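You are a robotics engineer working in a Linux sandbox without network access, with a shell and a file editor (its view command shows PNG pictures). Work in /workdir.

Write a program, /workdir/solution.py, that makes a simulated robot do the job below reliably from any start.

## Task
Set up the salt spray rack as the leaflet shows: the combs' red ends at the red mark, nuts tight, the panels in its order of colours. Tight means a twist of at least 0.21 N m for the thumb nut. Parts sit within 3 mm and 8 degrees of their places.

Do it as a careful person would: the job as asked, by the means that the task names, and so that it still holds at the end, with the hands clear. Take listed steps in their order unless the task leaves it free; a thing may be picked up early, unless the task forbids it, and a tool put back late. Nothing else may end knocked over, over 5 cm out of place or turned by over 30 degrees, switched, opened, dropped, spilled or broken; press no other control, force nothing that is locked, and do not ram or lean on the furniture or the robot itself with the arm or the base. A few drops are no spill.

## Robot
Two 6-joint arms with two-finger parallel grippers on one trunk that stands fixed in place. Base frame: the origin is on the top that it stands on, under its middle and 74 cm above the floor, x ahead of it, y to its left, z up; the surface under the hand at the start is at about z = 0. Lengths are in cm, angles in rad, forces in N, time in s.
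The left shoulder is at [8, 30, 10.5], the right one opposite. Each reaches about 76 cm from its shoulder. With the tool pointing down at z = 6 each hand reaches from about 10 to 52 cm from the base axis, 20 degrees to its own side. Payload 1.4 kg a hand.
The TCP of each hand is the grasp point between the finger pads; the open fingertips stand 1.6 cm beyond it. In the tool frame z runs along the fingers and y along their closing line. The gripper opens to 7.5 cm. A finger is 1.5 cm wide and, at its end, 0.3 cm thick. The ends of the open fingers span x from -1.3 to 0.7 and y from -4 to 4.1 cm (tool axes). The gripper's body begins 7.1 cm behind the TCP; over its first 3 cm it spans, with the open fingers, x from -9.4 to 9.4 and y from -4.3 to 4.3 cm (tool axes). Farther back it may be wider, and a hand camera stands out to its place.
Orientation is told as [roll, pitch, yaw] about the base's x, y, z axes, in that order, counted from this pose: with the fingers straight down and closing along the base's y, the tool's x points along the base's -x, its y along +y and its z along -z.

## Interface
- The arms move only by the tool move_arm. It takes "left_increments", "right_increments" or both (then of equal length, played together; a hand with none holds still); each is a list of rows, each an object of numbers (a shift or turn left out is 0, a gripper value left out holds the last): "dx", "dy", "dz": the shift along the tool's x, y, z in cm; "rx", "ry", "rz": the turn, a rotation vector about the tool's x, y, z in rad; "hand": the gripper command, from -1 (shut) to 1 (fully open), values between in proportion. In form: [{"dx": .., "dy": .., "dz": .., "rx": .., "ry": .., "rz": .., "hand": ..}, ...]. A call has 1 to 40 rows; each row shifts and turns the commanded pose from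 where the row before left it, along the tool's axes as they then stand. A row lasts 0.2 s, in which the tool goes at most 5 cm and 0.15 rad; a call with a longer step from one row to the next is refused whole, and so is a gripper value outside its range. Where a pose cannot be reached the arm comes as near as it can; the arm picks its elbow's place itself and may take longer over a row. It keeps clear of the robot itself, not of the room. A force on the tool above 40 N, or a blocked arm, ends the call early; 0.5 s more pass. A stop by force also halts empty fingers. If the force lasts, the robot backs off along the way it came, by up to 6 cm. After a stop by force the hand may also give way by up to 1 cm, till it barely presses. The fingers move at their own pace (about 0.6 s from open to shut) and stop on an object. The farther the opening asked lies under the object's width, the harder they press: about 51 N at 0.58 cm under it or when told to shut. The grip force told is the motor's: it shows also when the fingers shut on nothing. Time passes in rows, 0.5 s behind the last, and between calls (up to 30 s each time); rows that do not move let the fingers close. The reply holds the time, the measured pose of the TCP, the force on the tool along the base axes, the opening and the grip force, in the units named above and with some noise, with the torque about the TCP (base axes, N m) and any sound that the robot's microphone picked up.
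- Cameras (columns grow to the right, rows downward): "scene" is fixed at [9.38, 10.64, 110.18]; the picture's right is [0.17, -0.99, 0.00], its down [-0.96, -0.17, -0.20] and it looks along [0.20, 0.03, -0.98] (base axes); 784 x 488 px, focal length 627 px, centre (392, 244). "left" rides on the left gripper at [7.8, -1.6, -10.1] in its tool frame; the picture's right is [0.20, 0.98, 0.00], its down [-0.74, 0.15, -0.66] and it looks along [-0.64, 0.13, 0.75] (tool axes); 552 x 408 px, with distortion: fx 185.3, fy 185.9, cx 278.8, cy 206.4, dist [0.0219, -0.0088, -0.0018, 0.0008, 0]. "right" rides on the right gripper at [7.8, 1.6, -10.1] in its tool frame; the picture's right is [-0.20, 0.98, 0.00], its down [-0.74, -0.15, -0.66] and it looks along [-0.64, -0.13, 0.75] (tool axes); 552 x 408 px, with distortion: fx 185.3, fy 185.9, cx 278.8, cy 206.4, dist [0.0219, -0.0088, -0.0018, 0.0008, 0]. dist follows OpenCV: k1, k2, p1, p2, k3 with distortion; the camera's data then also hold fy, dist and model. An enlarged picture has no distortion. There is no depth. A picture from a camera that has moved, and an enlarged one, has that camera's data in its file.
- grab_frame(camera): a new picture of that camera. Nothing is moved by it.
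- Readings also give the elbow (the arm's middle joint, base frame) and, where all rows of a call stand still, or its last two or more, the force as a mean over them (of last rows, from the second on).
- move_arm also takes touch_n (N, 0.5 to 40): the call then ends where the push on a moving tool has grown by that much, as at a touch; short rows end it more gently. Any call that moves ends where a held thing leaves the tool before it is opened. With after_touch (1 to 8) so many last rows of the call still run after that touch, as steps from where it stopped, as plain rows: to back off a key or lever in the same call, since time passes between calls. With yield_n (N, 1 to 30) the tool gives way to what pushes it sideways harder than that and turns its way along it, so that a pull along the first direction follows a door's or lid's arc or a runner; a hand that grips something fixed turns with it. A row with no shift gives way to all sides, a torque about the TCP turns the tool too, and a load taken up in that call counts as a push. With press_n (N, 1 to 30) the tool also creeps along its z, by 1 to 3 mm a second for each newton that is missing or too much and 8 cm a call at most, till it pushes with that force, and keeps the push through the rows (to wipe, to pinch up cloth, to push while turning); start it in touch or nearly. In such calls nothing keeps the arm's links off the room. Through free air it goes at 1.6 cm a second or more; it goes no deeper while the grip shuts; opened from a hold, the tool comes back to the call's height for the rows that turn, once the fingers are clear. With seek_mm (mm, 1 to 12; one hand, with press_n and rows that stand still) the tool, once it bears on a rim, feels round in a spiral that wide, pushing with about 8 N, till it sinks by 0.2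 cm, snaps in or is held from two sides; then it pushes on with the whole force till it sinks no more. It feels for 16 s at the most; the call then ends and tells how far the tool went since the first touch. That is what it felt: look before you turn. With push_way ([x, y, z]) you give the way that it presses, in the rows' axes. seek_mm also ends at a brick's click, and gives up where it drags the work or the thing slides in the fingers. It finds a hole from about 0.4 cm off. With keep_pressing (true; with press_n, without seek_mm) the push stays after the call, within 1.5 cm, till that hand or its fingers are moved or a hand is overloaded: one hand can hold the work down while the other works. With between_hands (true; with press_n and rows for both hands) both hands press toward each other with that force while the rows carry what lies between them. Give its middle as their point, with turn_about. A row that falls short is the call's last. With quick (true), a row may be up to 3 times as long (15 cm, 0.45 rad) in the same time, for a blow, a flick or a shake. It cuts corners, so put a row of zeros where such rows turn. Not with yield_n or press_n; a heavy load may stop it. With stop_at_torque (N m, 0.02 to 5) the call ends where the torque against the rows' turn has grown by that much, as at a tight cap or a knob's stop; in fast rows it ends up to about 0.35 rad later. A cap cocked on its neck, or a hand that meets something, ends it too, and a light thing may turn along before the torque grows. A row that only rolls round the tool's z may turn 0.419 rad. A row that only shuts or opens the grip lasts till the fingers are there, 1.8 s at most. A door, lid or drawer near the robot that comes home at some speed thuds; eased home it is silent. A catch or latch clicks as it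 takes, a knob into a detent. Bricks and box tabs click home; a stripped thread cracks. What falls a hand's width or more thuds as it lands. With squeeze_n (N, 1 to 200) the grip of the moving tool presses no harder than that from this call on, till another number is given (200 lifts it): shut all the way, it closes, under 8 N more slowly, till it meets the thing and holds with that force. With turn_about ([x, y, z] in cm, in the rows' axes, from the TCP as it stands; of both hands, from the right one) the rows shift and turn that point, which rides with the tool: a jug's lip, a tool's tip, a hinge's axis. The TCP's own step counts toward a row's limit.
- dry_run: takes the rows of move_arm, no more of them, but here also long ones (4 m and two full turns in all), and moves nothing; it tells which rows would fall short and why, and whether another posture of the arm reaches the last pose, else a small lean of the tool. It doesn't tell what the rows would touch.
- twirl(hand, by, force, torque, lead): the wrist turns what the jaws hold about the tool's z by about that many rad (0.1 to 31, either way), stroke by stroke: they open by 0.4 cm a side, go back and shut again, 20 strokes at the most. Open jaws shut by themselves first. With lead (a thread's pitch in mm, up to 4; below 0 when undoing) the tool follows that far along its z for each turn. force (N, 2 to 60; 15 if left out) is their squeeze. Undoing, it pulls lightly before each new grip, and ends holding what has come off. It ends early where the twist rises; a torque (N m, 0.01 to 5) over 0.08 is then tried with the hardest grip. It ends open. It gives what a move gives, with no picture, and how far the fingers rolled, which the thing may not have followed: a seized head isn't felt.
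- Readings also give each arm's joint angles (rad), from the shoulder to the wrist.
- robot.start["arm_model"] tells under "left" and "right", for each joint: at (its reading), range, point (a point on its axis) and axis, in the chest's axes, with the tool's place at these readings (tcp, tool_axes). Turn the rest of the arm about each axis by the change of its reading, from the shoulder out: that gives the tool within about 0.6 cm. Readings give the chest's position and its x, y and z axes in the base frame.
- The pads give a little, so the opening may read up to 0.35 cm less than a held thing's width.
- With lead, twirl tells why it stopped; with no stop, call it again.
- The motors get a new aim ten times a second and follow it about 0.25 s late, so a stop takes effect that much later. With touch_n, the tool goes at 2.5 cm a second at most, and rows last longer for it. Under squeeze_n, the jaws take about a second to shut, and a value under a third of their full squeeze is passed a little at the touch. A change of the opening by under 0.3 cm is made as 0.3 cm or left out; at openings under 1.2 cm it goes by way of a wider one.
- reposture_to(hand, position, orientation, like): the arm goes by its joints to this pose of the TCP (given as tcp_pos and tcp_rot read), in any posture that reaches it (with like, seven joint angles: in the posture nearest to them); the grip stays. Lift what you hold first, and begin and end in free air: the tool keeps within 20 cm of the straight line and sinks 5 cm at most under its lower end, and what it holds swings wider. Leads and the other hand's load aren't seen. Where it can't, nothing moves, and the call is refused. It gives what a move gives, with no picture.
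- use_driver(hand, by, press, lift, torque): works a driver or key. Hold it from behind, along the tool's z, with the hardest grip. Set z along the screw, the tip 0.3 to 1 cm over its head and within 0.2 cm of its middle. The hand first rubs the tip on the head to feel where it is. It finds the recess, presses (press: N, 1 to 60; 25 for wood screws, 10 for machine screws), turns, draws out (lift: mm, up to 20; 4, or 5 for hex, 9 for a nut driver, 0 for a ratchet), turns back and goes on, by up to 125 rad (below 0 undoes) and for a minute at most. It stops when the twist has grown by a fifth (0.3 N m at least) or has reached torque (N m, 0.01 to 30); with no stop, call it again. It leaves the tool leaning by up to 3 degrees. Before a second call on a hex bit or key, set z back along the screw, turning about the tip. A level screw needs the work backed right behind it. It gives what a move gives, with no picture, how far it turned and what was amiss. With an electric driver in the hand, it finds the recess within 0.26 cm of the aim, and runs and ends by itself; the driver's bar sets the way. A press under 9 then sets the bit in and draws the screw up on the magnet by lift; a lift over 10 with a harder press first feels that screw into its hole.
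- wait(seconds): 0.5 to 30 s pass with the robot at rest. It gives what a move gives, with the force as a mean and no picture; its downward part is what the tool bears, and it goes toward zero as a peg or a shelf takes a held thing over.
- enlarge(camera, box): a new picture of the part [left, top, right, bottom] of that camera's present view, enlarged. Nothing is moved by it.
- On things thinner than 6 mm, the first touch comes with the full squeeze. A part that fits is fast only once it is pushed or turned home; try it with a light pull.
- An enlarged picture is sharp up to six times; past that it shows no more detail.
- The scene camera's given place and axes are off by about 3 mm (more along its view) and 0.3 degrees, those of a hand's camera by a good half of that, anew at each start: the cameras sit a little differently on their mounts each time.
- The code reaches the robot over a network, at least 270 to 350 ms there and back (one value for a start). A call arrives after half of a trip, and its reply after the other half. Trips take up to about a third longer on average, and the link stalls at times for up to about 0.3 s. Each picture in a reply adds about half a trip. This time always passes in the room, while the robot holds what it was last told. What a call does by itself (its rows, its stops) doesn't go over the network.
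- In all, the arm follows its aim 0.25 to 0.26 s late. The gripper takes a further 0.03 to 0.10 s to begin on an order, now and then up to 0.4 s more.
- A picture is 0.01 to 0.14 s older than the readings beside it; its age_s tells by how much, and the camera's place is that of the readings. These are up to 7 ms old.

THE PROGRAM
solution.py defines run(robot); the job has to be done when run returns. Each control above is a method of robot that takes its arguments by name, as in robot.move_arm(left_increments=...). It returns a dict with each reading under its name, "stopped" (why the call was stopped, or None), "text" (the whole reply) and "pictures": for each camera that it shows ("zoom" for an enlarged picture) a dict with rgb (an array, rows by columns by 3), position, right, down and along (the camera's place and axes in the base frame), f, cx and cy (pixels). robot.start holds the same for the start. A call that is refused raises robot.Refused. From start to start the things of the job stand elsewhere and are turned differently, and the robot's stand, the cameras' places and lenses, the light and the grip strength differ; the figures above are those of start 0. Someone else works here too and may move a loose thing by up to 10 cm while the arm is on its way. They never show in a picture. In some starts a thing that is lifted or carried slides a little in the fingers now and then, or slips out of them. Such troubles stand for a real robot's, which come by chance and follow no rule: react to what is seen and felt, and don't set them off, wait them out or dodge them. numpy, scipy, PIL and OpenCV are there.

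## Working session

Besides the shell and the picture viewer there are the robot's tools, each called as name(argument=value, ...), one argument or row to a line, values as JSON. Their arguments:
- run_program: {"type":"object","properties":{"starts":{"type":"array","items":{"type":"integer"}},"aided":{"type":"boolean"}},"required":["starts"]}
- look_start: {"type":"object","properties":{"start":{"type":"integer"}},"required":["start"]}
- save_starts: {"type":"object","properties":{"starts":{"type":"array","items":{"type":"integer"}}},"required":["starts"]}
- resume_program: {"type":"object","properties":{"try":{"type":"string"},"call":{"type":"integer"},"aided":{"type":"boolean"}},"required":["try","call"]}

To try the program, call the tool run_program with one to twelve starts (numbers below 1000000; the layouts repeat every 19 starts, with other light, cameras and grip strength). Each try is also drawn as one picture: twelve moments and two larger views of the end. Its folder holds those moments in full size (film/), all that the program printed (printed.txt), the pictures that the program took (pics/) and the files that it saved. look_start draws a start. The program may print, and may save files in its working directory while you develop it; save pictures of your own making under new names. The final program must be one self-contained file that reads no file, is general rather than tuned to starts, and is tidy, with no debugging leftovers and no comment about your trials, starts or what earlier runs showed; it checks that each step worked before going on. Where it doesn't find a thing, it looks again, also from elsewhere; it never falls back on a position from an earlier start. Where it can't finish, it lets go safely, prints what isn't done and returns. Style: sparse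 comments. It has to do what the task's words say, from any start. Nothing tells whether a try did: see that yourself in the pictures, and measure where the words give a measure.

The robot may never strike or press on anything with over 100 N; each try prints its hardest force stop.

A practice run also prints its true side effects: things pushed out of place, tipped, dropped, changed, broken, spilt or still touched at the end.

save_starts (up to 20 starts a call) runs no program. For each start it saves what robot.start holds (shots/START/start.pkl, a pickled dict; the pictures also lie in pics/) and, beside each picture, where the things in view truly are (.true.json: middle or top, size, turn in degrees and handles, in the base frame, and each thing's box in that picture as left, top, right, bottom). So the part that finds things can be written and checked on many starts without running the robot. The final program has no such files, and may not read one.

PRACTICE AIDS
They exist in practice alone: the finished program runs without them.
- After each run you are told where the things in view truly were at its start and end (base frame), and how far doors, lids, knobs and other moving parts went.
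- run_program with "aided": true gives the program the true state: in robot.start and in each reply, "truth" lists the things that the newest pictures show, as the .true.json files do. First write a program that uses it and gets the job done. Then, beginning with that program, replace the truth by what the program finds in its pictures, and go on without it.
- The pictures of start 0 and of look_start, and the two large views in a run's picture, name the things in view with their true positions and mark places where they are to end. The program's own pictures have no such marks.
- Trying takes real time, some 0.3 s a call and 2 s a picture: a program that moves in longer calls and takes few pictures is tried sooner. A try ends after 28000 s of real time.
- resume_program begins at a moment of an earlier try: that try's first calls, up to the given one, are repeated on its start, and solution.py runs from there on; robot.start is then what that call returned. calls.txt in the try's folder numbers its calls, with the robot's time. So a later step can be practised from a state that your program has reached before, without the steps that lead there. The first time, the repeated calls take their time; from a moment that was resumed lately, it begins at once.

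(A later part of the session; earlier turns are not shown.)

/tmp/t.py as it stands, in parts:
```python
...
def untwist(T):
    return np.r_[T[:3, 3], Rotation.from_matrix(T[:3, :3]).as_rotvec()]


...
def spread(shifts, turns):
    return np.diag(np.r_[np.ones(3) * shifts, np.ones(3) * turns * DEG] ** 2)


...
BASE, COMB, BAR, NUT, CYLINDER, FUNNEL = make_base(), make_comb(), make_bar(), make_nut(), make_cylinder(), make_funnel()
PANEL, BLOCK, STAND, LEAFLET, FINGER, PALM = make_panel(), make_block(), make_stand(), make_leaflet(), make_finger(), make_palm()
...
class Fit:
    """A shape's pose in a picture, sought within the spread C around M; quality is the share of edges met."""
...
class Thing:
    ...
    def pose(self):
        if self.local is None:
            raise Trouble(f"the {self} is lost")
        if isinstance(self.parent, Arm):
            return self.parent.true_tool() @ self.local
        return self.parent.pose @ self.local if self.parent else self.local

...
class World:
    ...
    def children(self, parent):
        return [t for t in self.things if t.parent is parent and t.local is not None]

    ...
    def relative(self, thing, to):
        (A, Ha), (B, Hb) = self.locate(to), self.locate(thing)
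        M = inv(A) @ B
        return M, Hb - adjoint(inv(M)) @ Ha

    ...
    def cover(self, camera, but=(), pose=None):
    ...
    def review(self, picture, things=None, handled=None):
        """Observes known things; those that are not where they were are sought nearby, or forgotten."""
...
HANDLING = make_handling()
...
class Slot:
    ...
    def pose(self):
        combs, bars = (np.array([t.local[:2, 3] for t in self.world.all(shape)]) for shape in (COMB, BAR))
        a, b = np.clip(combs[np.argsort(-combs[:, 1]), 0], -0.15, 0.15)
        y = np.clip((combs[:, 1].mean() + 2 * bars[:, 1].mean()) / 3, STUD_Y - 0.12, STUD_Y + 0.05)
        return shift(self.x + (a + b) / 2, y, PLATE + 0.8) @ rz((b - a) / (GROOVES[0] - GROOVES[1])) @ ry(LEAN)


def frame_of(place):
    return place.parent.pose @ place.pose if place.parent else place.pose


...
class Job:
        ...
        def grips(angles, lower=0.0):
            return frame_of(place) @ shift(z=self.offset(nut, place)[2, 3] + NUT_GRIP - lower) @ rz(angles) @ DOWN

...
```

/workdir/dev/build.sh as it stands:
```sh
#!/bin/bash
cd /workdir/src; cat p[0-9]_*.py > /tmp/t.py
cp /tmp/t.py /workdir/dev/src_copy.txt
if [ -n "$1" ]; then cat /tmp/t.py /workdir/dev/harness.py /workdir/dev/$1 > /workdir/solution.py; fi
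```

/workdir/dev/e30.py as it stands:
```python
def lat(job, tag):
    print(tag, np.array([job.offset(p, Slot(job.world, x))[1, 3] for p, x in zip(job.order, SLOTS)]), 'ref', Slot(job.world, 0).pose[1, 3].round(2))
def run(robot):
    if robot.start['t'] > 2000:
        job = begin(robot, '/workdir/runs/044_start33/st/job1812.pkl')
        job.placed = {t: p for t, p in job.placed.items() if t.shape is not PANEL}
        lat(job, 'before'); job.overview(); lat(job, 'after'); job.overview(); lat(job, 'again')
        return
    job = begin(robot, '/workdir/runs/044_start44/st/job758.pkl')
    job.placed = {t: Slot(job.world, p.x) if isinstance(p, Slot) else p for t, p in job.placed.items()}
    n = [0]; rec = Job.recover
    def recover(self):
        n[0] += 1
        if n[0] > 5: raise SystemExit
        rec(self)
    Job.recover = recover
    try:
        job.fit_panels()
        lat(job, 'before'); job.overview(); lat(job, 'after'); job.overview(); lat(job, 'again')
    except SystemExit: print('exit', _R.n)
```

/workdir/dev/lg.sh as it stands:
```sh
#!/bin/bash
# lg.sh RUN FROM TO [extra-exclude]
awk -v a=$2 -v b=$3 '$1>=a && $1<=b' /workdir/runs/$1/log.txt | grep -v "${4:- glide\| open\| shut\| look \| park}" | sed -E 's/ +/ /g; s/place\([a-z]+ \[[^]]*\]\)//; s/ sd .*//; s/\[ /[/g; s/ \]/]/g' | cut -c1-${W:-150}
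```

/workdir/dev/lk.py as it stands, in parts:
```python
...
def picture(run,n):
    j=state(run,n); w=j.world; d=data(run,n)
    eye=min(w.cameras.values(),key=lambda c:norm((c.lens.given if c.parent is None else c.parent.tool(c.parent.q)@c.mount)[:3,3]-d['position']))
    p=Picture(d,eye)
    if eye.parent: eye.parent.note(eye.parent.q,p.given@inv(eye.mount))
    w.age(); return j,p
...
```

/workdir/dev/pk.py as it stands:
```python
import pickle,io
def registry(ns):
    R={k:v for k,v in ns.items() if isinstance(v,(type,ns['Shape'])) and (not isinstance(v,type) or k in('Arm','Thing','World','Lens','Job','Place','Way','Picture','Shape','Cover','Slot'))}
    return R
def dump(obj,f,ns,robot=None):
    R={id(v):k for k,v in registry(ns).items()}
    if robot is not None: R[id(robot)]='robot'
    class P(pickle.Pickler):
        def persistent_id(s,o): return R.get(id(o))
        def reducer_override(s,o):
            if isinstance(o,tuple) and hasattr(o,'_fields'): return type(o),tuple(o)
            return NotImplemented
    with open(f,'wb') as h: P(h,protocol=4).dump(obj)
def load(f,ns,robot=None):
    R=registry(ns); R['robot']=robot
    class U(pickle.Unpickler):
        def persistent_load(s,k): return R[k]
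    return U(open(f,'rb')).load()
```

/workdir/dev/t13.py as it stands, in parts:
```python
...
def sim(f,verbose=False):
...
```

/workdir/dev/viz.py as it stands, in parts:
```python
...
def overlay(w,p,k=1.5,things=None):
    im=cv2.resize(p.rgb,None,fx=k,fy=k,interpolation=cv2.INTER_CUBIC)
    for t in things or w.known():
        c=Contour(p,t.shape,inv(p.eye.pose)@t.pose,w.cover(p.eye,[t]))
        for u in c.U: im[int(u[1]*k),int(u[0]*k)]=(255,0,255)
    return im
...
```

```bash
cd /workdir/dev; export OMP_NUM_THREADS=1 OPENBLAS_NUM_THREADS=1; ./build.sh e30.py; cat > y18.py <<'E'
import t13
from why import *
orig=next_move
def nm(w,parts,place,placed,c):
    t,plan=orig(w,parts,place,placed,c)
    if t.shape is NUT: print('   ',t.pose[:3,3],t.pose[2,2].round(1),plan and (round(plan[0],1),plan[1].arm.name,plan[1].family,frame_of(plan[2][0])[:3,3], HANDLING[NUT].grips[plan[1].family][:3,2]),getattr(t.parent,'name',None))
    if t.shape is PANEL: raise SystemExit
    return t,plan
t13.next_move=nm
for i in range(4):
    try: t13.sim('../worlds/start3.pkl')
    except SystemExit: print()
E
python y18.py
```

```text
    [ 23.39 -23.9   -0.  ] 1.0 (np.float64(3.3), 'right', np.int64(12), array([ 9.74, -8.31,  0.  ]), array([ 0.,  0., -1.])) None
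    [ 24.37 -29.72  22.33] 0.9 (np.float64(3.3), 'right', np.int64(12), array([ 19.39, -11.07,   0.  ]), array([ 0.,  0., -1.])) right
    [ 19.39 -11.07   0.  ] 1.0 (np.float64(0.3), 'left', np.int64(12), array([22.96, 23.49,  4.11]), array([ 0.,  0., -1.])) None
    [24.25 30.03 21.67] 0.9 (np.float64(0.1), 'left', np.int64(12), array([22.96, 23.49,  4.11]), array([ 0.,  0., -1.])) left
    [ 15.85 -25.55   1.4 ] 0.0 (np.float64(5.6), 'right', np.int64(6), array([ 46.78, -20.97,   0.  ]), array([1., 0., 0.])) None
    [ 22.88 -29.75  22.79] 0.5 (np.float64(4.5), 'right', np.int64(6), array([36.1 , -6.23,  0.  ]), array([1., 0., 0.])) right
    [36.1  -6.23  1.4 ] 0.0 (np.float64(4.7), 'right', np.int64(18), array([  8.49, -13.41,   0.  ]), array([-1.,  0., -0.])) None
    [ 24.83 -29.78  23.82] -0.5 (np.float64(4.6), 'right', np.int64(18), array([ 44.5 , -22.56,   0.  ]), array([-1.,  0., -0.])) right
    [ 44.5  -22.56   1.4 ] 0.0 (np.float64(4.4), 'right', np.int64(17), array([ 24.29, -18.19,   0.  ]), array([-0.97,  0.  , -0.26])) None
    [ 24.93 -29.76  23.55] -0.2 (np.float64(4.3), 'right', np.int64(17), array([48.18,  0.16,  0.  ]), array([-0.97,  0.  , -0.26])) right
    [48.18  0.16  1.4 ] 0.0 None None

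    [ 23.39 -23.9   -0.  ] 1.0 (np.float64(3.4), 'right', np.int64(12), array([ 10.27, -11.78,   0.  ]), array([ 0.,  0., -1.])) None
    [ 24.37 -29.72  22.33] 0.9 (np.float64(3.3), 'right', np.int64(12), array([ 15.24, -10.37,   0.  ]), array([ 0.,  0., -1.])) right
    [ 15.24 -10.37   0.  ] 1.0 (np.float64(0.3), 'left', np.int64(12), array([22.96, 23.49,  4.11]), array([ 0.,  0., -1.])) None
    [24.25 30.03 21.67] 0.9 (np.float64(0.1), 'left', np.int64(12), array([22.96, 23.49,  4.11]), array([ 0.,  0., -1.])) left
    [ 15.85 -25.55   1.4 ] 0.0 (np.float64(5.6), 'right', np.int64(6), array([10.85,  9.73,  0.  ]), array([1., 0., 0.])) None
    [ 22.88 -29.75  22.79] 0.5 (np.float64(4.5), 'right', np.int64(6), array([36.48, -2.39,  0.  ]), array([1., 0., 0.])) right
    [36.48 -2.39  1.4 ] 0.0 (np.float64(4.8), 'left', np.int64(5), array([45.84, 49.03,  0.  ]), array([0.97, 0.  , 0.26])) None
    [22.72 29.94 22.49] 0.2 (np.float64(4.8), 'left', np.int64(5), array([40.96, 27.76,  0.  ]), array([0.97, 0.  , 0.26])) left
    [40.96 27.76  1.4 ] 0.0 (np.float64(4.7), 'left', np.int64(6), array([22.01, 62.  ,  0.  ]), array([1., 0., 0.])) None
    [22.8  29.94 22.22] 0.4 (np.float64(4.6), 'left', np.int64(6), array([38.42,  5.86,  0.  ]), array([1., 0., 0.])) left
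    [38.42  5.86  1.4 ] 0.0 (np.float64(4.8), 'left', np.int64(6), array([39.07, 33.57,  0.  ]), array([1., 0., 0.])) None
    [22.8  29.94 22.22] 0.4 (np.float64(4.5), 'left', np.int64(6), array([21.89, 62.  ,  0.  ]), array([1., 0., 0.])) left
    [21.89 62.    1.4 ] 0.0 (np.float64(4.6), 'left', np.int64(6), array([42.12, 10.27,  0.  ]), array([1., 0., 0.])) None
    [22.8  29.94 22.22] 0.4 (np.float64(4.5), 'left', np.int64(6), array([37.88,  0.81,  0.  ]), array([1., 0., 0.])) left
    [37.88  0.81  1.4 ] 0.0 (np.float64(4.8), 'right', np.int64(5), array([ 25.63, -12.53,   0.  ]), array([0.97, 0.  , 0.26])) None
    [ 22.78 -29.77  23.05] 0.2 (np.float64(4.8), 'right', np.int64(5), array([ 12.99, -13.53,   1.2 ]), array([0.97, 0.  , 0.26])) right

    [ 23.39 -23.9   -0.  ] 1.0 (np.float64(3.3), 'right', np.int64(12), array([10.31, -9.92,  0.  ]), array([ 0.,  0., -1.])) None
    [ 24.37 -29.72  22.33] 0.9 (np.float64(3.2), 'right', np.int64(12), array([9.81, 7.55, 0.  ]), array([ 0.,  0., -1.])) right
    [9.81 7.55 0.  ] 1.0 (np.float64(0.2), 'left', np.int64(12), array([22.96, 23.49,  4.11]), array([ 0.,  0., -1.])) None
    [24.25 30.03 21.67] 0.9 (np.float64(0.1), 'left', np.int64(12), array([22.96, 23.49,  4.11]), array([ 0.,  0., -1.])) left
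    [ 15.85 -25.55   1.4 ] 0.0 (np.float64(5.6), 'right', np.int64(6), array([42.09, -3.32,  0.  ]), array([1., 0., 0.])) None
    [ 22.88 -29.75  22.79] 0.5 (np.float64(4.6), 'right', np.int64(6), array([44.47, -2.11,  0.  ]), array([1., 0., 0.])) right
    [44.47 -2.11  1.4 ] 0.0 (np.float64(4.9), 'right', np.int64(6), array([ 26.29, -22.71,   0.  ]), array([1., 0., 0.])) None
    [ 22.88 -29.75  22.79] 0.5 (np.float64(4.5), 'right', np.int64(6), array([10.04,  9.36,  0.  ]), array([1., 0., 0.])) right
    [10.04  9.36  1.4 ] 0.0 (np.float64(4.3), 'left', np.int64(17), array([44.05, 23.99,  0.  ]), array([-0.97,  0.  , -0.26])) None
    [24.88 30.09 22.85] -0.2 (np.float64(4.3), 'left', np.int64(17), array([ 21.6 , -13.79,   0.  ]), array([-0.97,  0.  , -0.26])) left
    [ 21.6  -13.79   1.4 ] 0.0 (np.float64(4.4), 'left', np.int64(17), array([38.63, -0.83,  0.  ]), array([-0.97,  0.  , -0.26])) None
    [24.88 30.09 22.85] -0.2 (np.float64(4.3), 'left', np.int64(17), array([41.85,  9.07,  0.  ]), array([-0.97,  0.  , -0.26])) left
    [41.85  9.07  1.4 ] 0.0 (np.float64(4.3), 'left', np.int64(17), array([ 18.37, -14.71,   0.  ]), array([-0.97,  0.  , -0.26])) None
    [24.88 30.09 22.85] -0.2 (np.float64(4.3), 'left', np.int64(17), array([ 27.67, -19.05,   0.  ]), array([-0.97,  0.  , -0.26])) left
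    [ 27.67 -19.05   1.4 ] 0.0 None None

    [ 23.39 -23.9   -0.  ] 1.0 (np.float64(3.2), 'right', np.int64(12), array([ 8.56, -8.85,  0.  ]), array([ 0.,  0., -1.])) None
    [ 24.37 -29.72  22.33] 0.9 (np.float64(3.3), 'right', np.int64(12), array([11.05,  5.51,  0.  ]), array([ 0.,  0., -1.])) right
    [11.05  5.51  0.  ] 1.0 (np.float64(0.3), 'left', np.int64(12), array([22.96, 23.49,  4.11]), array([ 0.,  0., -1.])) None
    [24.25 30.03 21.67] 0.9 (np.float64(0.1), 'left', np.int64(12), array([22.96, 23.49,  4.11]), array([ 0.,  0., -1.])) left
    [ 15.85 -25.55   1.4 ] 0.0 (np.float64(5.7), 'right', np.int64(6), array([47.33, -9.05,  0.  ]), array([1., 0., 0.])) None
    [ 22.88 -29.75  22.79] 0.5 (np.float64(4.5), 'right', np.int64(6), array([39.69,  3.83,  0.  ]), array([1., 0., 0.])) right
    [39.69  3.83  1.4 ] 0.0 (np.float64(4.8), 'right', np.int64(6), array([ 23.27, -14.37,   0.  ]), array([1., 0., 0.])) None
    [ 22.88 -29.75  22.79] 0.5 (np.float64(4.5), 'right', np.int64(6), array([ 9.42, 13.16,  0.  ]), array([1., 0., 0.])) right
    [ 9.42 13.16  1.4 ] 0.0 (np.float64(4.4), 'left', np.int64(17), array([38.19, -1.47,  0.  ]), array([-0.97,  0.  , -0.26])) None
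    [24.88 30.09 22.85] -0.2 (np.float64(4.3), 'left', np.int64(17), array([37.44, 62.  ,  0.  ]), array([-0.97,  0.  , -0.26])) left
    [37.44 62.    1.4 ] 0.0 (np.float64(5.1), 'left', np.int64(24), array([39.07, 11.26,  0.  ]), array([ 0.,  1., -0.])) None
    [23.81 29.21 22.77] -0.0 (np.float64(5.1), 'left', np.int64(24), array([10.03,  9.77,  0.  ]), array([ 0.,  1., -0.])) left
    [10.03  9.77  1.4 ] 0.0 (np.float64(4.9), 'left', np.int64(18), array([44.99, 15.73,  0.  ]), array([-1.,  0., -0.])) None
    [24.8  30.09 23.13] -0.4 (np.float64(4.5), 'left', np.int64(18), array([42.58, 10.01,  0.  ]), array([-1.,  0., -0.])) left
    [42.58 10.01  1.4 ] 0.0 (np.float64(4.5), 'left', np.int64(17), array([34.19, 33.84,  0.  ]), array([-0.97,  0.  , -0.26])) None
    [24.88 30.09 22.85] -0.2 (np.float64(4.3), 'left', np.int64(17), array([ 30.69, -15.75,   0.  ]), array([-0.97,  0.  , -0.26])) left
```

resume_program(
  try="044_start44",
  call=758,
)

```text
start 44: the program ran to its end; ended at 1567 s after 140 calls; force stops 0; side effects: none; picture: runs/046_start44/film.png
truly, at the start (base frame, cm): rack base middle [31.2, 22.8, 2.5], turned -87.0 degrees; slotted comb middle [45.8, 47.2, 1.6], turned -91.0 degrees; clamp bar middle [30.1, -1.2, 0.5], turned 163.0 degrees; slotted comb middle [45.4, 15.3, 1.6], turned -91.0 degrees; clamp bar middle [38.4, -1.5, 0.5], turned 76.0 degrees; silver test panel middle [26.0, 52.8, 5.6], turned -53.0 degrees; red test panel middle [18.7, 62.3, 5.6], turned -53.0 degrees; gold test panel middle [30.9, 46.4, 5.6], turned -53.0 degrees; blue test panel middle [21.2, 59.1, 5.6], turned -53.0 degrees; black test panel middle [28.3, 49.9, 5.6], turned -53.0 degrees; green test panel middle [23.6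, 56.0, 5.6], turned -53.0 degrees; fog cylinder middle [15.4, 16.3, 5.0], turned 50.0 degrees; fog funnel middle [15.4, -11.2, 3.9], turned 86.0 degrees; fog cylinder middle [27.5, -26.2, 5.0], turned -126.0 degrees; fog funnel middle [32.0, -11.8, 3.9], turned -96.0 degrees; thumb nut middle [24.6, -8.8, 0.8], turned 171.0 degrees
truly, at the end (base frame, cm): rack base middle [31.1, 22.8, 2.5], turned -87.0 degrees; slotted comb middle [25.2, 22.5, 3.0], turned -87.0 degrees; clamp bar middle [28.1, 8.8, 2.9], turned 93.0 degrees; slotted comb middle [29.6, 22.7, 3.0], turned -87.0 degrees; clamp bar middle [26.8, 36.4, 2.9], turned 92.0 degrees; silver test panel middle [27.1, 30.7, 6.8], turned -87.0 degrees; red test panel middle [27.4, 27.2, 6.8], turned -87.0 degrees; gold test panel middle [27.3, 23.7, 6.8], turned -87.0 degrees; blue test panel middle [27.5, 20.2, 6.8], turned -87.0 degrees; black test panel middle [28.1, 16.7, 6.8], turned -87.0 degrees; green test panel middle [27.8, 13.2, 6.8], turned -87.0 degrees; fog cylinder middle [15.4, 16.3, 5.0], turned 50.0 degrees; fog funnel middle [15.4, -11.2, 3.9], turned 86.0 degrees; fog cylinder middle [27.5, -26.2, 5.0], turned -126.0 degrees; fog funnel middle [32.0, -11.8, 3.9], turned -96.0 degrees; thumb nut middle [26.7, 36.4, 4.2], turned 161.0 degrees
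before [ 0.04  0.13 -0.09 -0.01  0.33 -0.13] ref -3.69
after [ 0.01  0.12 -0.12 -0.03  0.31 -0.13] ref -3.69
again [ 0.01  0.12 -0.12 -0.02  0.32 -0.11] ref -3.69
```

```bash
cd /workdir/dev; W=150 ./lg.sh 046_start44 754 1100 'settle|glide|look |park|open' | head -120
```

```text
 758 1353s plan red panel14 [30.32 way(1.5 left f352 t0 o7.5) [[32.66 -5.53 14.93] way(0.0 right f98 t0 o2.2)]]
 758 1353s deliver* [red panel14] 
 758 1353s plan red panel14 [30.55 way(1.6 left f363 t1 o7.5) [[35.65 4.18 17.65] way(0.0 right f37 t0 o2.2)]]
 758 1353s pick* red panel14 way(1.6 left f363 t1 o7.5)
 758 1353s park right
 758 1353s grasp red panel14 way(1.6 left f363 t1 o7.5)
 759 1355s open 7.50 -> 7.49
 760 1356s resync left
 762 1360s travel left [24.09 72.97 8.18] [69. 37. -25. -32. -9. -15.]
 763 1360s look left {red panel14:True}
 764 1360s look left zoom {red panel14:True}
 766 1364s glide left [25.22 74.02 4.26] [68. 40. -23. -38. -8. -14.]
 767 1364s look left zoom {red panel14:True}
 767 1364s settle 0.85
 769 1367s glide left [25.9 74.55 1.7] [67. 44. -23. -41. -8. -14.]
 771 1369s settle 0.18
 772 1371s glide left [25.88 74.82 1.65] [67. 44. -23. -42. -8. -14.]
 773 1372s shut 200 -> 6.90
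 775 1375s glide left [25.82 74.52 4.28] [67. 43. -28. -36. -8. -14.]
 775 1375s check_hold left
 775 1375s find_again left red panel14
 776 1375s plan red panel14 [43.12 way(0.0 left f363 t0 o0.0) [[19.06 -1.34 19.98] way(0.0 right f268 t0 o2.2)]]
 776 1375s hand_over* red panel14 [19.06 -1.34 19.98] way(0.0 right f268 t0 o2.2)
 776 1375s park right
 779 1387s travel left [19.18 -1.17 19.67] [-43. -12. 26. -50. -40. 61.]
 779 1387s check_hold left
 779 1387s find_again left red panel14
 780 1387s grasp red panel14 way(0.0 right f268 t0 o2.2)
 781 1389s open 2.20 -> 2.24
 783 1397s travel right [12.8 -3.25 23.7] [100. -10. 7. -15. -32. 46.]
 784 1397s look right {leaflet0:True base1:True block2:True funnel3:True cylinder5:True stand13:True red panel14:True silver panel17:True}
 785 1397s look right zoom {red panel14:True}
 787 1402s glide right [15.59 -1.26 19.28] [93. -10. 18. -31. -31. 54.]
 788 1402s look right zoom {red panel14:True}
 790 1405s glide right [16.37 -0.66 18.31] [92. -9. 21. -35. -31. 55.]
 791 1406s settle 0.91
 792 1408s shut 200 -> 0.15
 792 1408s let_go left red panel14
 793 1409s open 9.80 -> 7.50
 795 1412s glide left [19.27 1.55 21.88] [-38. -15. 22. -40. -43. 55.]
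 795 1412s check_hold right
 795 1412s find_again right red panel14
 796 1412s park left
 798 1417s travel left [23.46 30.36 24.23] [-0. -29. 9. -8. -0. -0.]
 798 1417s plan red panel14 [13.82 way(0.0 right f268 t0 o0.0) [[35.14 5.52 34.99] way(0.0 left f14 t0 o2.2)]]
 798 1417s hand_over* red panel14 [35.14 5.52 34.99] way(0.0 left f14 t0 o2.2)
 798 1417s park left
 800 1425s travel right [35.34 5.36 33.8] [35. 14. -28. -32. 30. -86.]
 800 1425s check_hold right
 800 1425s find_again right red panel14
 801 1425s grasp red panel14 way(0.0 left f14 t0 o2.2)
 802 1427s open 2.20 -> 2.19
 804 1434s travel left [27.11 16.95 32.22] [6. -60. 68. -137. -68. -17.]
 805 1434s look left {cylinder6:False red panel14:True}
 806 1434s look left zoom {red panel14:True}
 808 1439s glide left [29.83 12.23 32.82] [-14. -50. 62. -126. -50. -32.]
 809 1439s look left zoom {red panel14:True}
 811 1442s glide left [30.38 11.15 33.56] [-18. -48. 61. -127. -47. -33.]
 813 1444s settle 0.70
 814 1445s shut 200 -> 0.15
 814 1445s let_go right red panel14
 815 1446s open 3.05 -> 3.06
 817 1449s glide right [35.1 3.17 35.29] [32. 13. -33. -26. 32. -83.]
 817 1449s check_hold left
 817 1449s find_again left red panel14
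 818 1449s park right
 820 1456s travel right [23.72 -30.16 24.4] [1. -28. 8. -8. -1. -1.]
 820 1456s plan red panel14 [1.34 way(0.0 left f14 t0 o0.0) [[0. 0. 0.]]]
 820 1456s insert* red panel14  [0. 0. 0.]
 820 1456s bring left red panel14  [0. 0. 0.]
 820 1456s park right
 822 1464s travel left [27.3 24.31 14.42] [-23. -2. 13. -9. 17. 29.]
 823 1464s look left {leaflet0:True base1:True block2:True comb7:True comb8:True nut9:True bar11:True bar12:True stand13:False red panel14:True blue p
 824 1464s look left zoom {base1:True comb7:True comb8:True nut9:True bar11:True blue panel15:True black panel18:True gold panel19:True red panel14:Tr
 824 1464s = watch True [0.25 -0.16 3.69] [-0.26 -0.38 0.35]
 826 1468s glide left [27.3 24.69 13.83] [-23. -2. 15. -11. 18. 28.]
 826 1468s enter left red panel14  .
 827 1468s look left zoom {base1:True comb7:True comb8:True nut9:True bar11:True blue panel15:True gold panel19:True red panel14:True}
 827 1468s = watch True [0.17 -0.02 3.02] [-0.02 -0.04 -0.2]
 831 1475s settle 0.46
 832 1475s look left zoom {comb7:True comb8:True nut9:True bar11:True blue panel15:True gold panel19:True red panel14:True}
 832 1475s = watch True [-0.14 0.17 2.86] [0.98 -0.23 0.68]
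 833 1477s settle 0.53
 835 1480s touch -0.46 [0. -0.16 2.] [-1.42 0.96 -0.2] aim [0. 0.] [-0.02 -0.02]
 835 1480s push_home left red panel14  .
 837 1482s glide left [27.21 25.37 12.03] [-21. -3. 20. -15. 18. 27.]
 838 1484s glide left [27.28 25.64 11.35] [-21. -3. 21. -17. 18. 26.]
 838 1484s line_up left red panel14  .
 839 1484s look left zoom {base1:True comb7:True comb8:True nut9:True bar11:True blue panel15:True gold panel19:True red panel14:True}
 839 1484s = watch True [0.03 0.06 0.48] [0.13 0. 0.1]
 840 1486s settle 0.76
 841 1486s look left zoom {base1:True comb7:True comb8:True nut9:True bar11:True blue panel15:True gold panel19:True red panel14:True}
 841 1486s = watch True [0.03 0.25 0.49] [0.64 0.13 0.11]
 843 1490s leave left red panel14 
 844 1491s let_go left red panel14
 845 1492s open 3.05 -> 3.06
 847 1495s glide left [26.9 24.38 14.22] [-24. -1. 14. -8. 18. 30.]
 848 1495s look left zoom {base1:True comb7:True comb8:True nut9:True bar11:True red panel14:True blue panel15:True gold panel19:True}
 848 1495s = watch True [-0.05 0.1 0.] [-0.05 2.57 -0.22]
 848 1495s plan silver panel17 [0.89 way(0.1 left f49 t1 o2.2) [[0. 0. 0.]]]
 848 1495s deliver* [silver panel17] 
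 848 1495s plan silver panel17 [0.78 way(0.1 left f21 t1 o2.2) [[0. 0. 0.]]]
 848 1495s pick* silver panel17 way(0.1 left f21 t1 o2.2)
 848 1495s park right
 848 1495s grasp silver panel17 way(0.1 left f21 t1 o2.2)
 849 1498s open 2.20 -> 2.24
 851 1502s travel left [24.48 51.12 16.7] [49. -2. 7. -21. -4. -9.]
 852 1502s forget stand13
 852 1502s look left {leaflet0:True base1:True block2:True stand13:False silver panel17:True}
 853 1502s look left zoom {silver panel17:True}
 855 1507s glide left [25.54 52.23 11.48] [49. 0. 16. -34. -4. -9.]
 856 1507s look left zoom {silver panel17:True}
 858 1510s glide left [25.84 52.66 10.1] [49. 1. 18. -37. -4. -9.]
 860 1513s settle 0.44
 861 1515s shut 200 -> 0.15
 863 1518s glide left [25.81 52.17 13.35] [49. 1. 10. -28. -4. -8.]
 863 1518s check_hold left
 863 1518s find_again left silver panel17
 864 1518s plan silver panel17 [0.83 way(0.0 left f21 t0 o0.0) [[0. 0. 0.]]]
 864 1518s insert* silver panel17  [0. 0. 0.]
```

```bash
cd /workdir/dev; export OMP_NUM_THREADS=1 OPENBLAS_NUM_THREADS=1; tail -n 12 ../runs/046_start44/log.txt | cut -c1-250; grep -n "black panel18" ../runs/044_start44/log.txt | grep -v "look" | cut -c1-120; cat > y19.py <<'E'
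from lk import *
run=sys.argv[1]; n=int(sys.argv[2]); j,p=picture(run,n); w=j.world
print(p.focal,p.size)
F={}
for t in [w.base]+w.children(w.base):
    M,H=w.relative(t,p.eye); C=spread([0.05,0.2,0.02],0.2)+(spread(0,[0,1,0]) if t.shape is PANEL else 0)
    if t is w.base: C=spread([0.2,0.2,0.02],0.1)
    f=Fit(p,t.shape,M,C,w.cover(p.eye,[t])); F[t]=f
    if f.points: print(t,f.points,round(f.quality,2),'local',t.local[:3,3] ,'fit',(inv(F[w.base].M)@f.M)[:3,3],'moved',untwist(inv(M)@f.M)[:3], 'sd',np.sqrt(np.diag(f.noise))[:3])
w.review(p); im=overlay(w,p,1.4); cv2.imwrite('../view/s.png',im[:,:,::-1])
E
python y19.py 046_start44 $(grep "look scene zoom" ../runs/046_start44/log.txt | head -1 | awk '{print $1}')
```

```text
 886  1549s    leave left silver panel17 place(base [-9.93 -3.69  2.2 ])
 887  1550s     let_go left silver panel17
 888  1552s      open 2.25 -> 2.24
 890  1554s      glide left [26.11 28.06 14.12] [-19. -15.  25. -18.  21.  21.]
 891  1554s     look left zoom {base1:True comb7:True comb8:True nut9:True bar11:True red panel14:True silver panel17:True gold panel19:True}
 891  1554s      = watch True [-0.06  0.04  0.  ] [-0.16  2.82 -0.18] sd [0.03 0.06 0.1 ] [0.29 0.13 0.14]
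 893  1560s  travel left [ 9.81 46.31 24.09] [ 75. -29.   9.  -8.  -0.  -0.]
 894  1562s  travel right [ 23.37 -30.2   24.08] [  0. -28.   9.  -8.  -1.  -0.]
 895  1562s  look scene zoom {base1:True comb7:True comb8:True nut9:True nut10:True bar11:True bar12:True red panel14:True blue panel15:True green panel16:True silver panel17:True black panel18:True gold panel19:True}
 896  1564s  travel left [ 9.85 46.44 24.24] [ 75. -29.   9.  -8.  -0.  -0.]
 897  1566s  travel right [ 23.5  -30.12  24.53] [  0. -28.   8.  -8.  -1.  -0.]
 898  1566s  look scene zoom {base1:True comb7:True comb8:True nut9:True nut10:True bar11:True bar12:True red panel14:True blue panel15:True green panel16:True silver panel17:True black panel18:True gold panel19:True}
514: 624  1162s  plan black panel18 [1.85 way(0.2 left f49 t1 o2.2) [place(base [ 4.1 -3.7  2.2]) [0. 0. 0.]]]
515: 624  1162s  deliver* [black panel18] place(base [ 4.1 -3.7  2.2])
516: 624  1162s   plan black panel18 [1.84 way(0.2 left f21 t1 o2.2) [place(base [ 4.1 -3.7  2.2]) [0. 0. 0.]]]
517: 624  1162s   pick* black panel18 way(0.2 left f21 t1 o2.2)
519: 624  1162s    grasp black panel18 way(0.2 left f21 t1 o2.2)
531: 637  1183s     find_again left black panel18
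532: 638  1183s   plan black panel18 [1.62 way(0.0 left f21 t0 o0.0) [place(base [ 4.1 -3.7  2.2]) [0. 0. 0.]]]
533: 638  1183s   insert* black panel18 place(base [ 4.1 -3.7  2.2]) [0. 0. 0.]
534: 638  1183s    bring left black panel18 place(base [ 4.1 -3.7  2.2]) [0. 0. 0.]
541: 643  1194s    enter left black panel18 place(base [ 4.09 -3.7   2.2 ]) .
546: 648  1200s     push_home left black panel18 place(base [ 4.09 -3.7   2.2 ]) .
549: 651  1205s      line_up left black panel18 place(base [ 4.09 -3.7   2.2 ]) .
552: 653  1207s    leave left black panel18 place(base [ 4.09 -3.7   2.2 ])
553: 654  1208s     let_go left black panel18
[2417.8 2417.8] [784 488]
base 900 0.89 local [30.99 22.79 -0.02] fit [0. 0. 0.] moved [-0.01 -0.09 -0.  ] sd [0.01 0.02 0.07]
comb 255 0.95 local [ 0.08 -5.92  1.42] fit [ 0.03 -5.91  1.42] moved [-0.06 -0.08  0.  ] sd [0.01 0.02 0.07]
comb 185 0.96 local [ 0.06 -1.5   1.4 ] fit [ 0.03 -1.49  1.4 ] moved [-0.04 -0.08  0.  ] sd [0.01 0.02 0.07]
nut 114 0.9 local [-13.73  -3.76   3.41] fit [-13.81  -3.73   3.42] moved [-0.09 -0.06  0.  ] sd [0.04 0.04 0.19]
nut 115 0.84 local [13.83 -3.74  3.4 ] fit [13.78 -3.71  3.39] moved [ 0.07 -0.05 -0.  ] sd [0.04 0.02 0.19]
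bar 128 1.0 local [-13.72  -3.72   2.91] fit [-13.76  -3.69   2.91] moved [-0.05 -0.06  0.  ] sd [0.04 0.04 0.18]
bar 125 1.0 local [13.87 -3.65  2.9 ] fit [13.8  -3.64  2.9 ] moved [-0.08 -0.07 -0.  ] sd [0.01 0.04 0.18]
red panel 200 0.87 local [-6.48 -3.56  2.24] fit [-6.5  -3.54  2.26] moved [-0.04 -0.07 -0.  ] sd [0.05 0.04 0.17]
blue panel 213 0.91 local [ 0.53 -3.7   2.22] fit [ 0.5  -3.69  2.23] moved [-0.05 -0.08 -0.01] sd [0.06 0.04 0.16]
green panel 201 0.88 local [ 7.52 -3.82  2.29] fit [ 7.49 -3.79  2.3 ] moved [-0.04 -0.05 -0.  ] sd [0.07 0.04 0.16]
silver panel 195 0.96 local [-9.99 -3.65  2.22] fit [-10.    -3.64   2.23] moved [-0.02 -0.08 -0.  ] sd [0.04 0.04 0.18]
black panel 195 0.89 local [ 4.02 -3.36  2.29] fit [ 4.   -3.35  2.29] moved [-0.03 -0.07 -0.01] sd [0.07 0.04 0.16]
gold panel 207 0.99 local [-2.98 -3.78  2.2 ] fit [-3.   -3.78  2.21] moved [-0.04 -0.09 -0.  ] sd [0.05 0.04 0.17]
```

View /workdir/view/s.png

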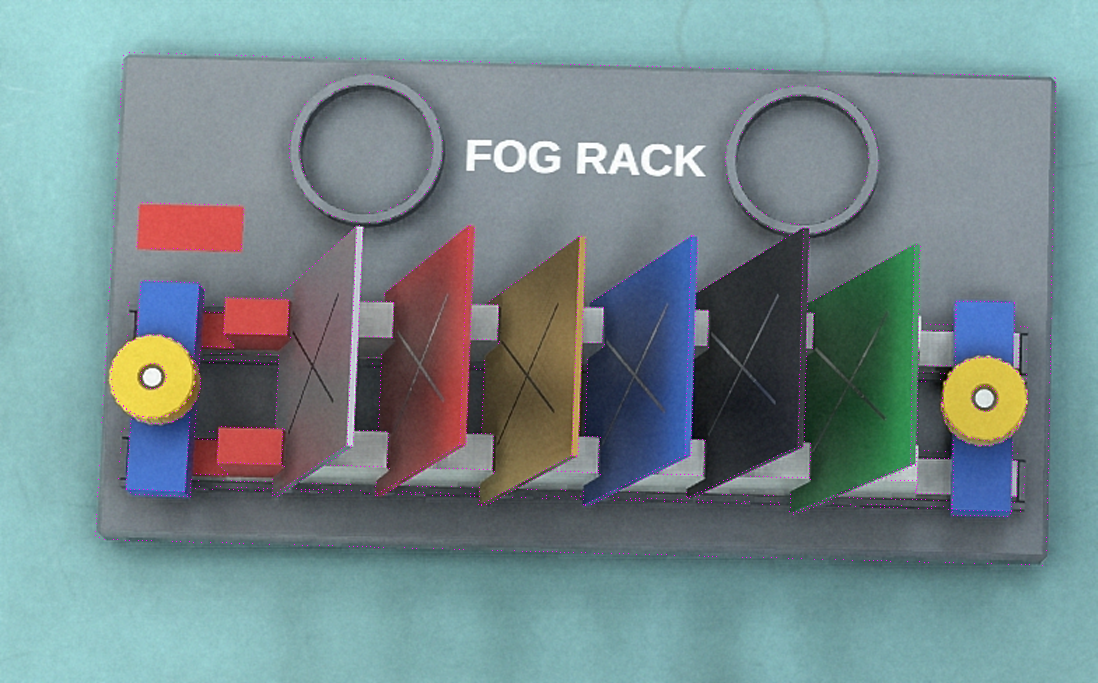

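```bash
cd /workdir; ls; wc src/*; cat dev/build.sh; cat dev/cfg.py; cat dev/e11.py; cat dev/harness.py
```

```text
dev
pics
runs
shots
solution.py
src
start0
view
worlds
    96    300   2133 src/p0_geom.py
   248   1501  11716 src/p1_arm.py
   303   1873  14347 src/p2_shapes.py
   284   2018  14806 src/p3_vision.py
   361   2155  18388 src/p4_world.py
   155   1026   8393 src/p5_plan.py
   308   2350  18391 src/p6_grips.py
   726   3656  34781 src/p7_job.py
  2481  14879 122955 total
#!/bin/bash
cd /workdir/src; cat p[0-9]_*.py > /tmp/t.py
cp /tmp/t.py /workdir/dev/src_copy.txt
if [ -n "$1" ]; then cat /tmp/t.py /workdir/dev/harness.py /workdir/dev/$1 > /workdir/solution.py; fi
STATE=None; LIMIT=10
STATE = None; LIMIT = 8
try: exec(open('/workdir/dev/cfg.py').read())
except FileNotFoundError: pass
def run(robot):
    job = begin(robot, STATE)
    n = [0]; rec = Job.recover
    def recover(self):
        n[0] += 1
        if n[0] > LIMIT: raise SystemExit
        rec(self)
    Job.recover = recover
    try:
        try: job.work()
        except Trouble as e: print('giving up', e, _R.n)
        job.persist(job.stand_down)
    except SystemExit: print('exit', _R.n)
    print('missing', list(map(str, job.missing())), _R.n)
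    save(f'st/job{_R.n}.pkl')

# ======== development harness ========
import sys as _sys, time as _time, traceback as _tb, functools as _ft, os as _os, pickle as _pickle
_sys.path.insert(0, '/workdir/dev')
import pk as _pk
np.set_printoptions(precision=2, suppress=True, linewidth=200)
_LOG = open('log.txt', 'a', buffering=1); _os.makedirs('st', exist_ok=True)
class _Proxy:
    def __init__(s, robot, n=0): s._r, s.n, s.t, s.start, s.Refused, s.job, s.truth, s.last = robot, n, robot.start.get('t', 0), robot.start, robot.Refused, None, None, None
    def __getattr__(s, name):
        f = getattr(s._r, name)
        def call(**k):
            if name in ('grab_frame', 'enlarge') and s.job is not None and DUMP_LOOKS:
                w = s.job.world; P = w.P; w.P = P.astype(np.float32); _pk.dump(s.job, f'st/look{s.n+1}.pkl', globals(), s); w.P = P
            s.n += 1
            try: r = f(**k)
            except s.Refused as e: log('REFUSED', name, e); raise
            s.t = r.get('t', s.t); s.last = r
            if r.get('truth'): s.truth = r['truth']
            if name == 'dry_run' and 'short' in r['text']: log('DRY', r['text'][:160])
            if name == 'reposture_to': log('resync', k['hand'])
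            if r.get('stopped'): log('STOPPED', name, r['stopped'])
            for line in r['text'].split('\n'):
                if 'sound' in line or 'heard' in line or 'microphone' in line: log('SOUND', line[:200])
            return r
        return call
_R = None; _DEPTH = [0]; DUMP_LOOKS = True
def _s(x):
    if isinstance(x, Thing): return f'{x}{_R.job.world.things.index(x)}' if x.shape else x.name
    if isinstance(x, Arm): return x.name
    if isinstance(x, Way): return f'way({x.cost:.1f} {x.arm.name} f{x.family} t{x.twin} o{x.opening:.1f})'
    if isinstance(x, (Place, Slot)): return f'place({x.parent} {x.pose[:3,3]})'
    if isinstance(x, Shape): return x.name
    if isinstance(x, dict): return '{' + ' '.join(f'{_s(k)}:{_s(v)}' for k, v in x.items() if v is not None) + '}'
    if isinstance(x, np.ndarray): return str(x) if x.size < 7 else (str(x[:3, 3]) if x.shape == (4, 4) else '.')
    if isinstance(x, (list, tuple)): return '[' + ' '.join(map(_s, x[:6])) + ']'
    if isinstance(x, float): return f'{x:.2f}'
    return '.' if callable(x) or isinstance(x, Picture) else str(x)
def log(*a): print(f'{_R.n:4d} {_R.t:5.0f}s', ' ' * _DEPTH[0], *map(_s, a), file=_LOG)
def trace(cls, names, before=True, after=None, save=False):
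    for name in names.split():
        def wrap(f, name=name):
            @_ft.wraps(f)
            def g(self, *a, **k):
                if save: _pk.dump(_R.job, f'st/job{_R.n}.pkl', globals(), _R)
                if before: log(name + ('*' if save else ''), *a)
                _DEPTH[0] += before
                try: r = f(self, *a, **k)
                except Trouble as e: _DEPTH[0] -= before; log(name, 'TROUBLE', e); raise
                _DEPTH[0] -= before
                if after: after(name, self, a, r)
                return r
            return g
        if hasattr(cls, name): setattr(cls, name, wrap(getattr(cls, name)))
def _off(name, job, a, r):
    arm, thing, place = a[:3]
    if thing.known:
        d = untwist(job.offset(thing, place)); M, H = job.world.relative(thing, place.parent); sd = np.sqrt(np.abs(np.diag(H @ job.world.P @ H.T)))
        log(' =', name, r, d[:3], d[3:] / DEG, 'sd', sd[:3], sd[3:] / DEG)
trace(Job, 'deliver survey colour_order inspect', save=True)
trace(Job, 'pick insert set_down hand_over screw tighten', save=True)
trace(Job, 'grasp check_hold let_go enter push_home draw_out bring leave recover look_at park line_up find_again seek_fallen')
trace(Job, 'watch', False, _off)
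trace(Job, 'look', False, lambda n, j, a, r: log('look', a[0], 'zoom' if len(a) > 1 and a[1] is not None else '', r))
trace(Job, 'travel glide', False, lambda n, j, a, r: log(n, a[0], a[0].true_tool(), (a[0].q / DEG).round()))
def _h(n, j, a, r):
    d = untwist(j.offset(a[0], a[1])); f = _sys._getframe(2)
    if f.f_code.co_name == 'enter' and 'if self.inside(' in _SRC[f.f_lineno - 1]: log(' touch %.2f' % (j.heights(a[0], a[1]).max() - a[1].depth), d[:3], d[3:] / DEG, 'aim', f.f_locals['aim'], f.f_locals['aimed'])
_SRC = open('/workdir/dev/src_copy.txt').read().split('\n')
trace(Job, 'inside', False, _h)
trace(Arm, 'wiggle')
trace(World, 'search_home', False, lambda n, w, a, r: r and log('found at home', a[1], a[1].pose))
trace(World, 'forget')
trace(Job, 'touching', False, lambda n, j, a, r: log(' seen', r))
trace(Job, 'twist_on', False, lambda n, j, a, r: log('stroke', a[2], r))
trace(Arm, 'settle', False, lambda n, arm, a, r: log(n, r))
trace(Arm, 'shut open', False, lambda n, arm, a, r: log(n, a[0], '->', arm.width))
trace(World, 'search', False, lambda n, w, a, r: r and log('found', a[1], a[1].pose))
trace(Planner, 'plan', False, lambda n, p, a, r: log('plan', p.thing, r))
def begin(robot, state=None):
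    global _R
    _R = _Proxy(robot)
    if state:
        _R.n = int(state.split('/')[-1].replace('job', '').replace('look', '').split('.')[0]) - ('/look' in state); _R.job = _pk.load(state, globals(), _R)
        _R.job.world.P = _R.job.world.P.astype(float)
        for o, d in [(t, dict(home=(None, None))) for t in _R.job.world.things] + [(_R.job, dict(turning=None)), (_R.job.world, dict(passing=False))] + [(a, dict(synced=True, barred=[], angles=robot.start[a.name + '_joint angles'])) for a in _R.job.arms]:
            for k, v in d.items(): o.__dict__.setdefault(k, v)
    else: _R.job = Job(_R)
    return _R.job
def save(name): _pk.dump(_R.job, name, globals(), _R)
```

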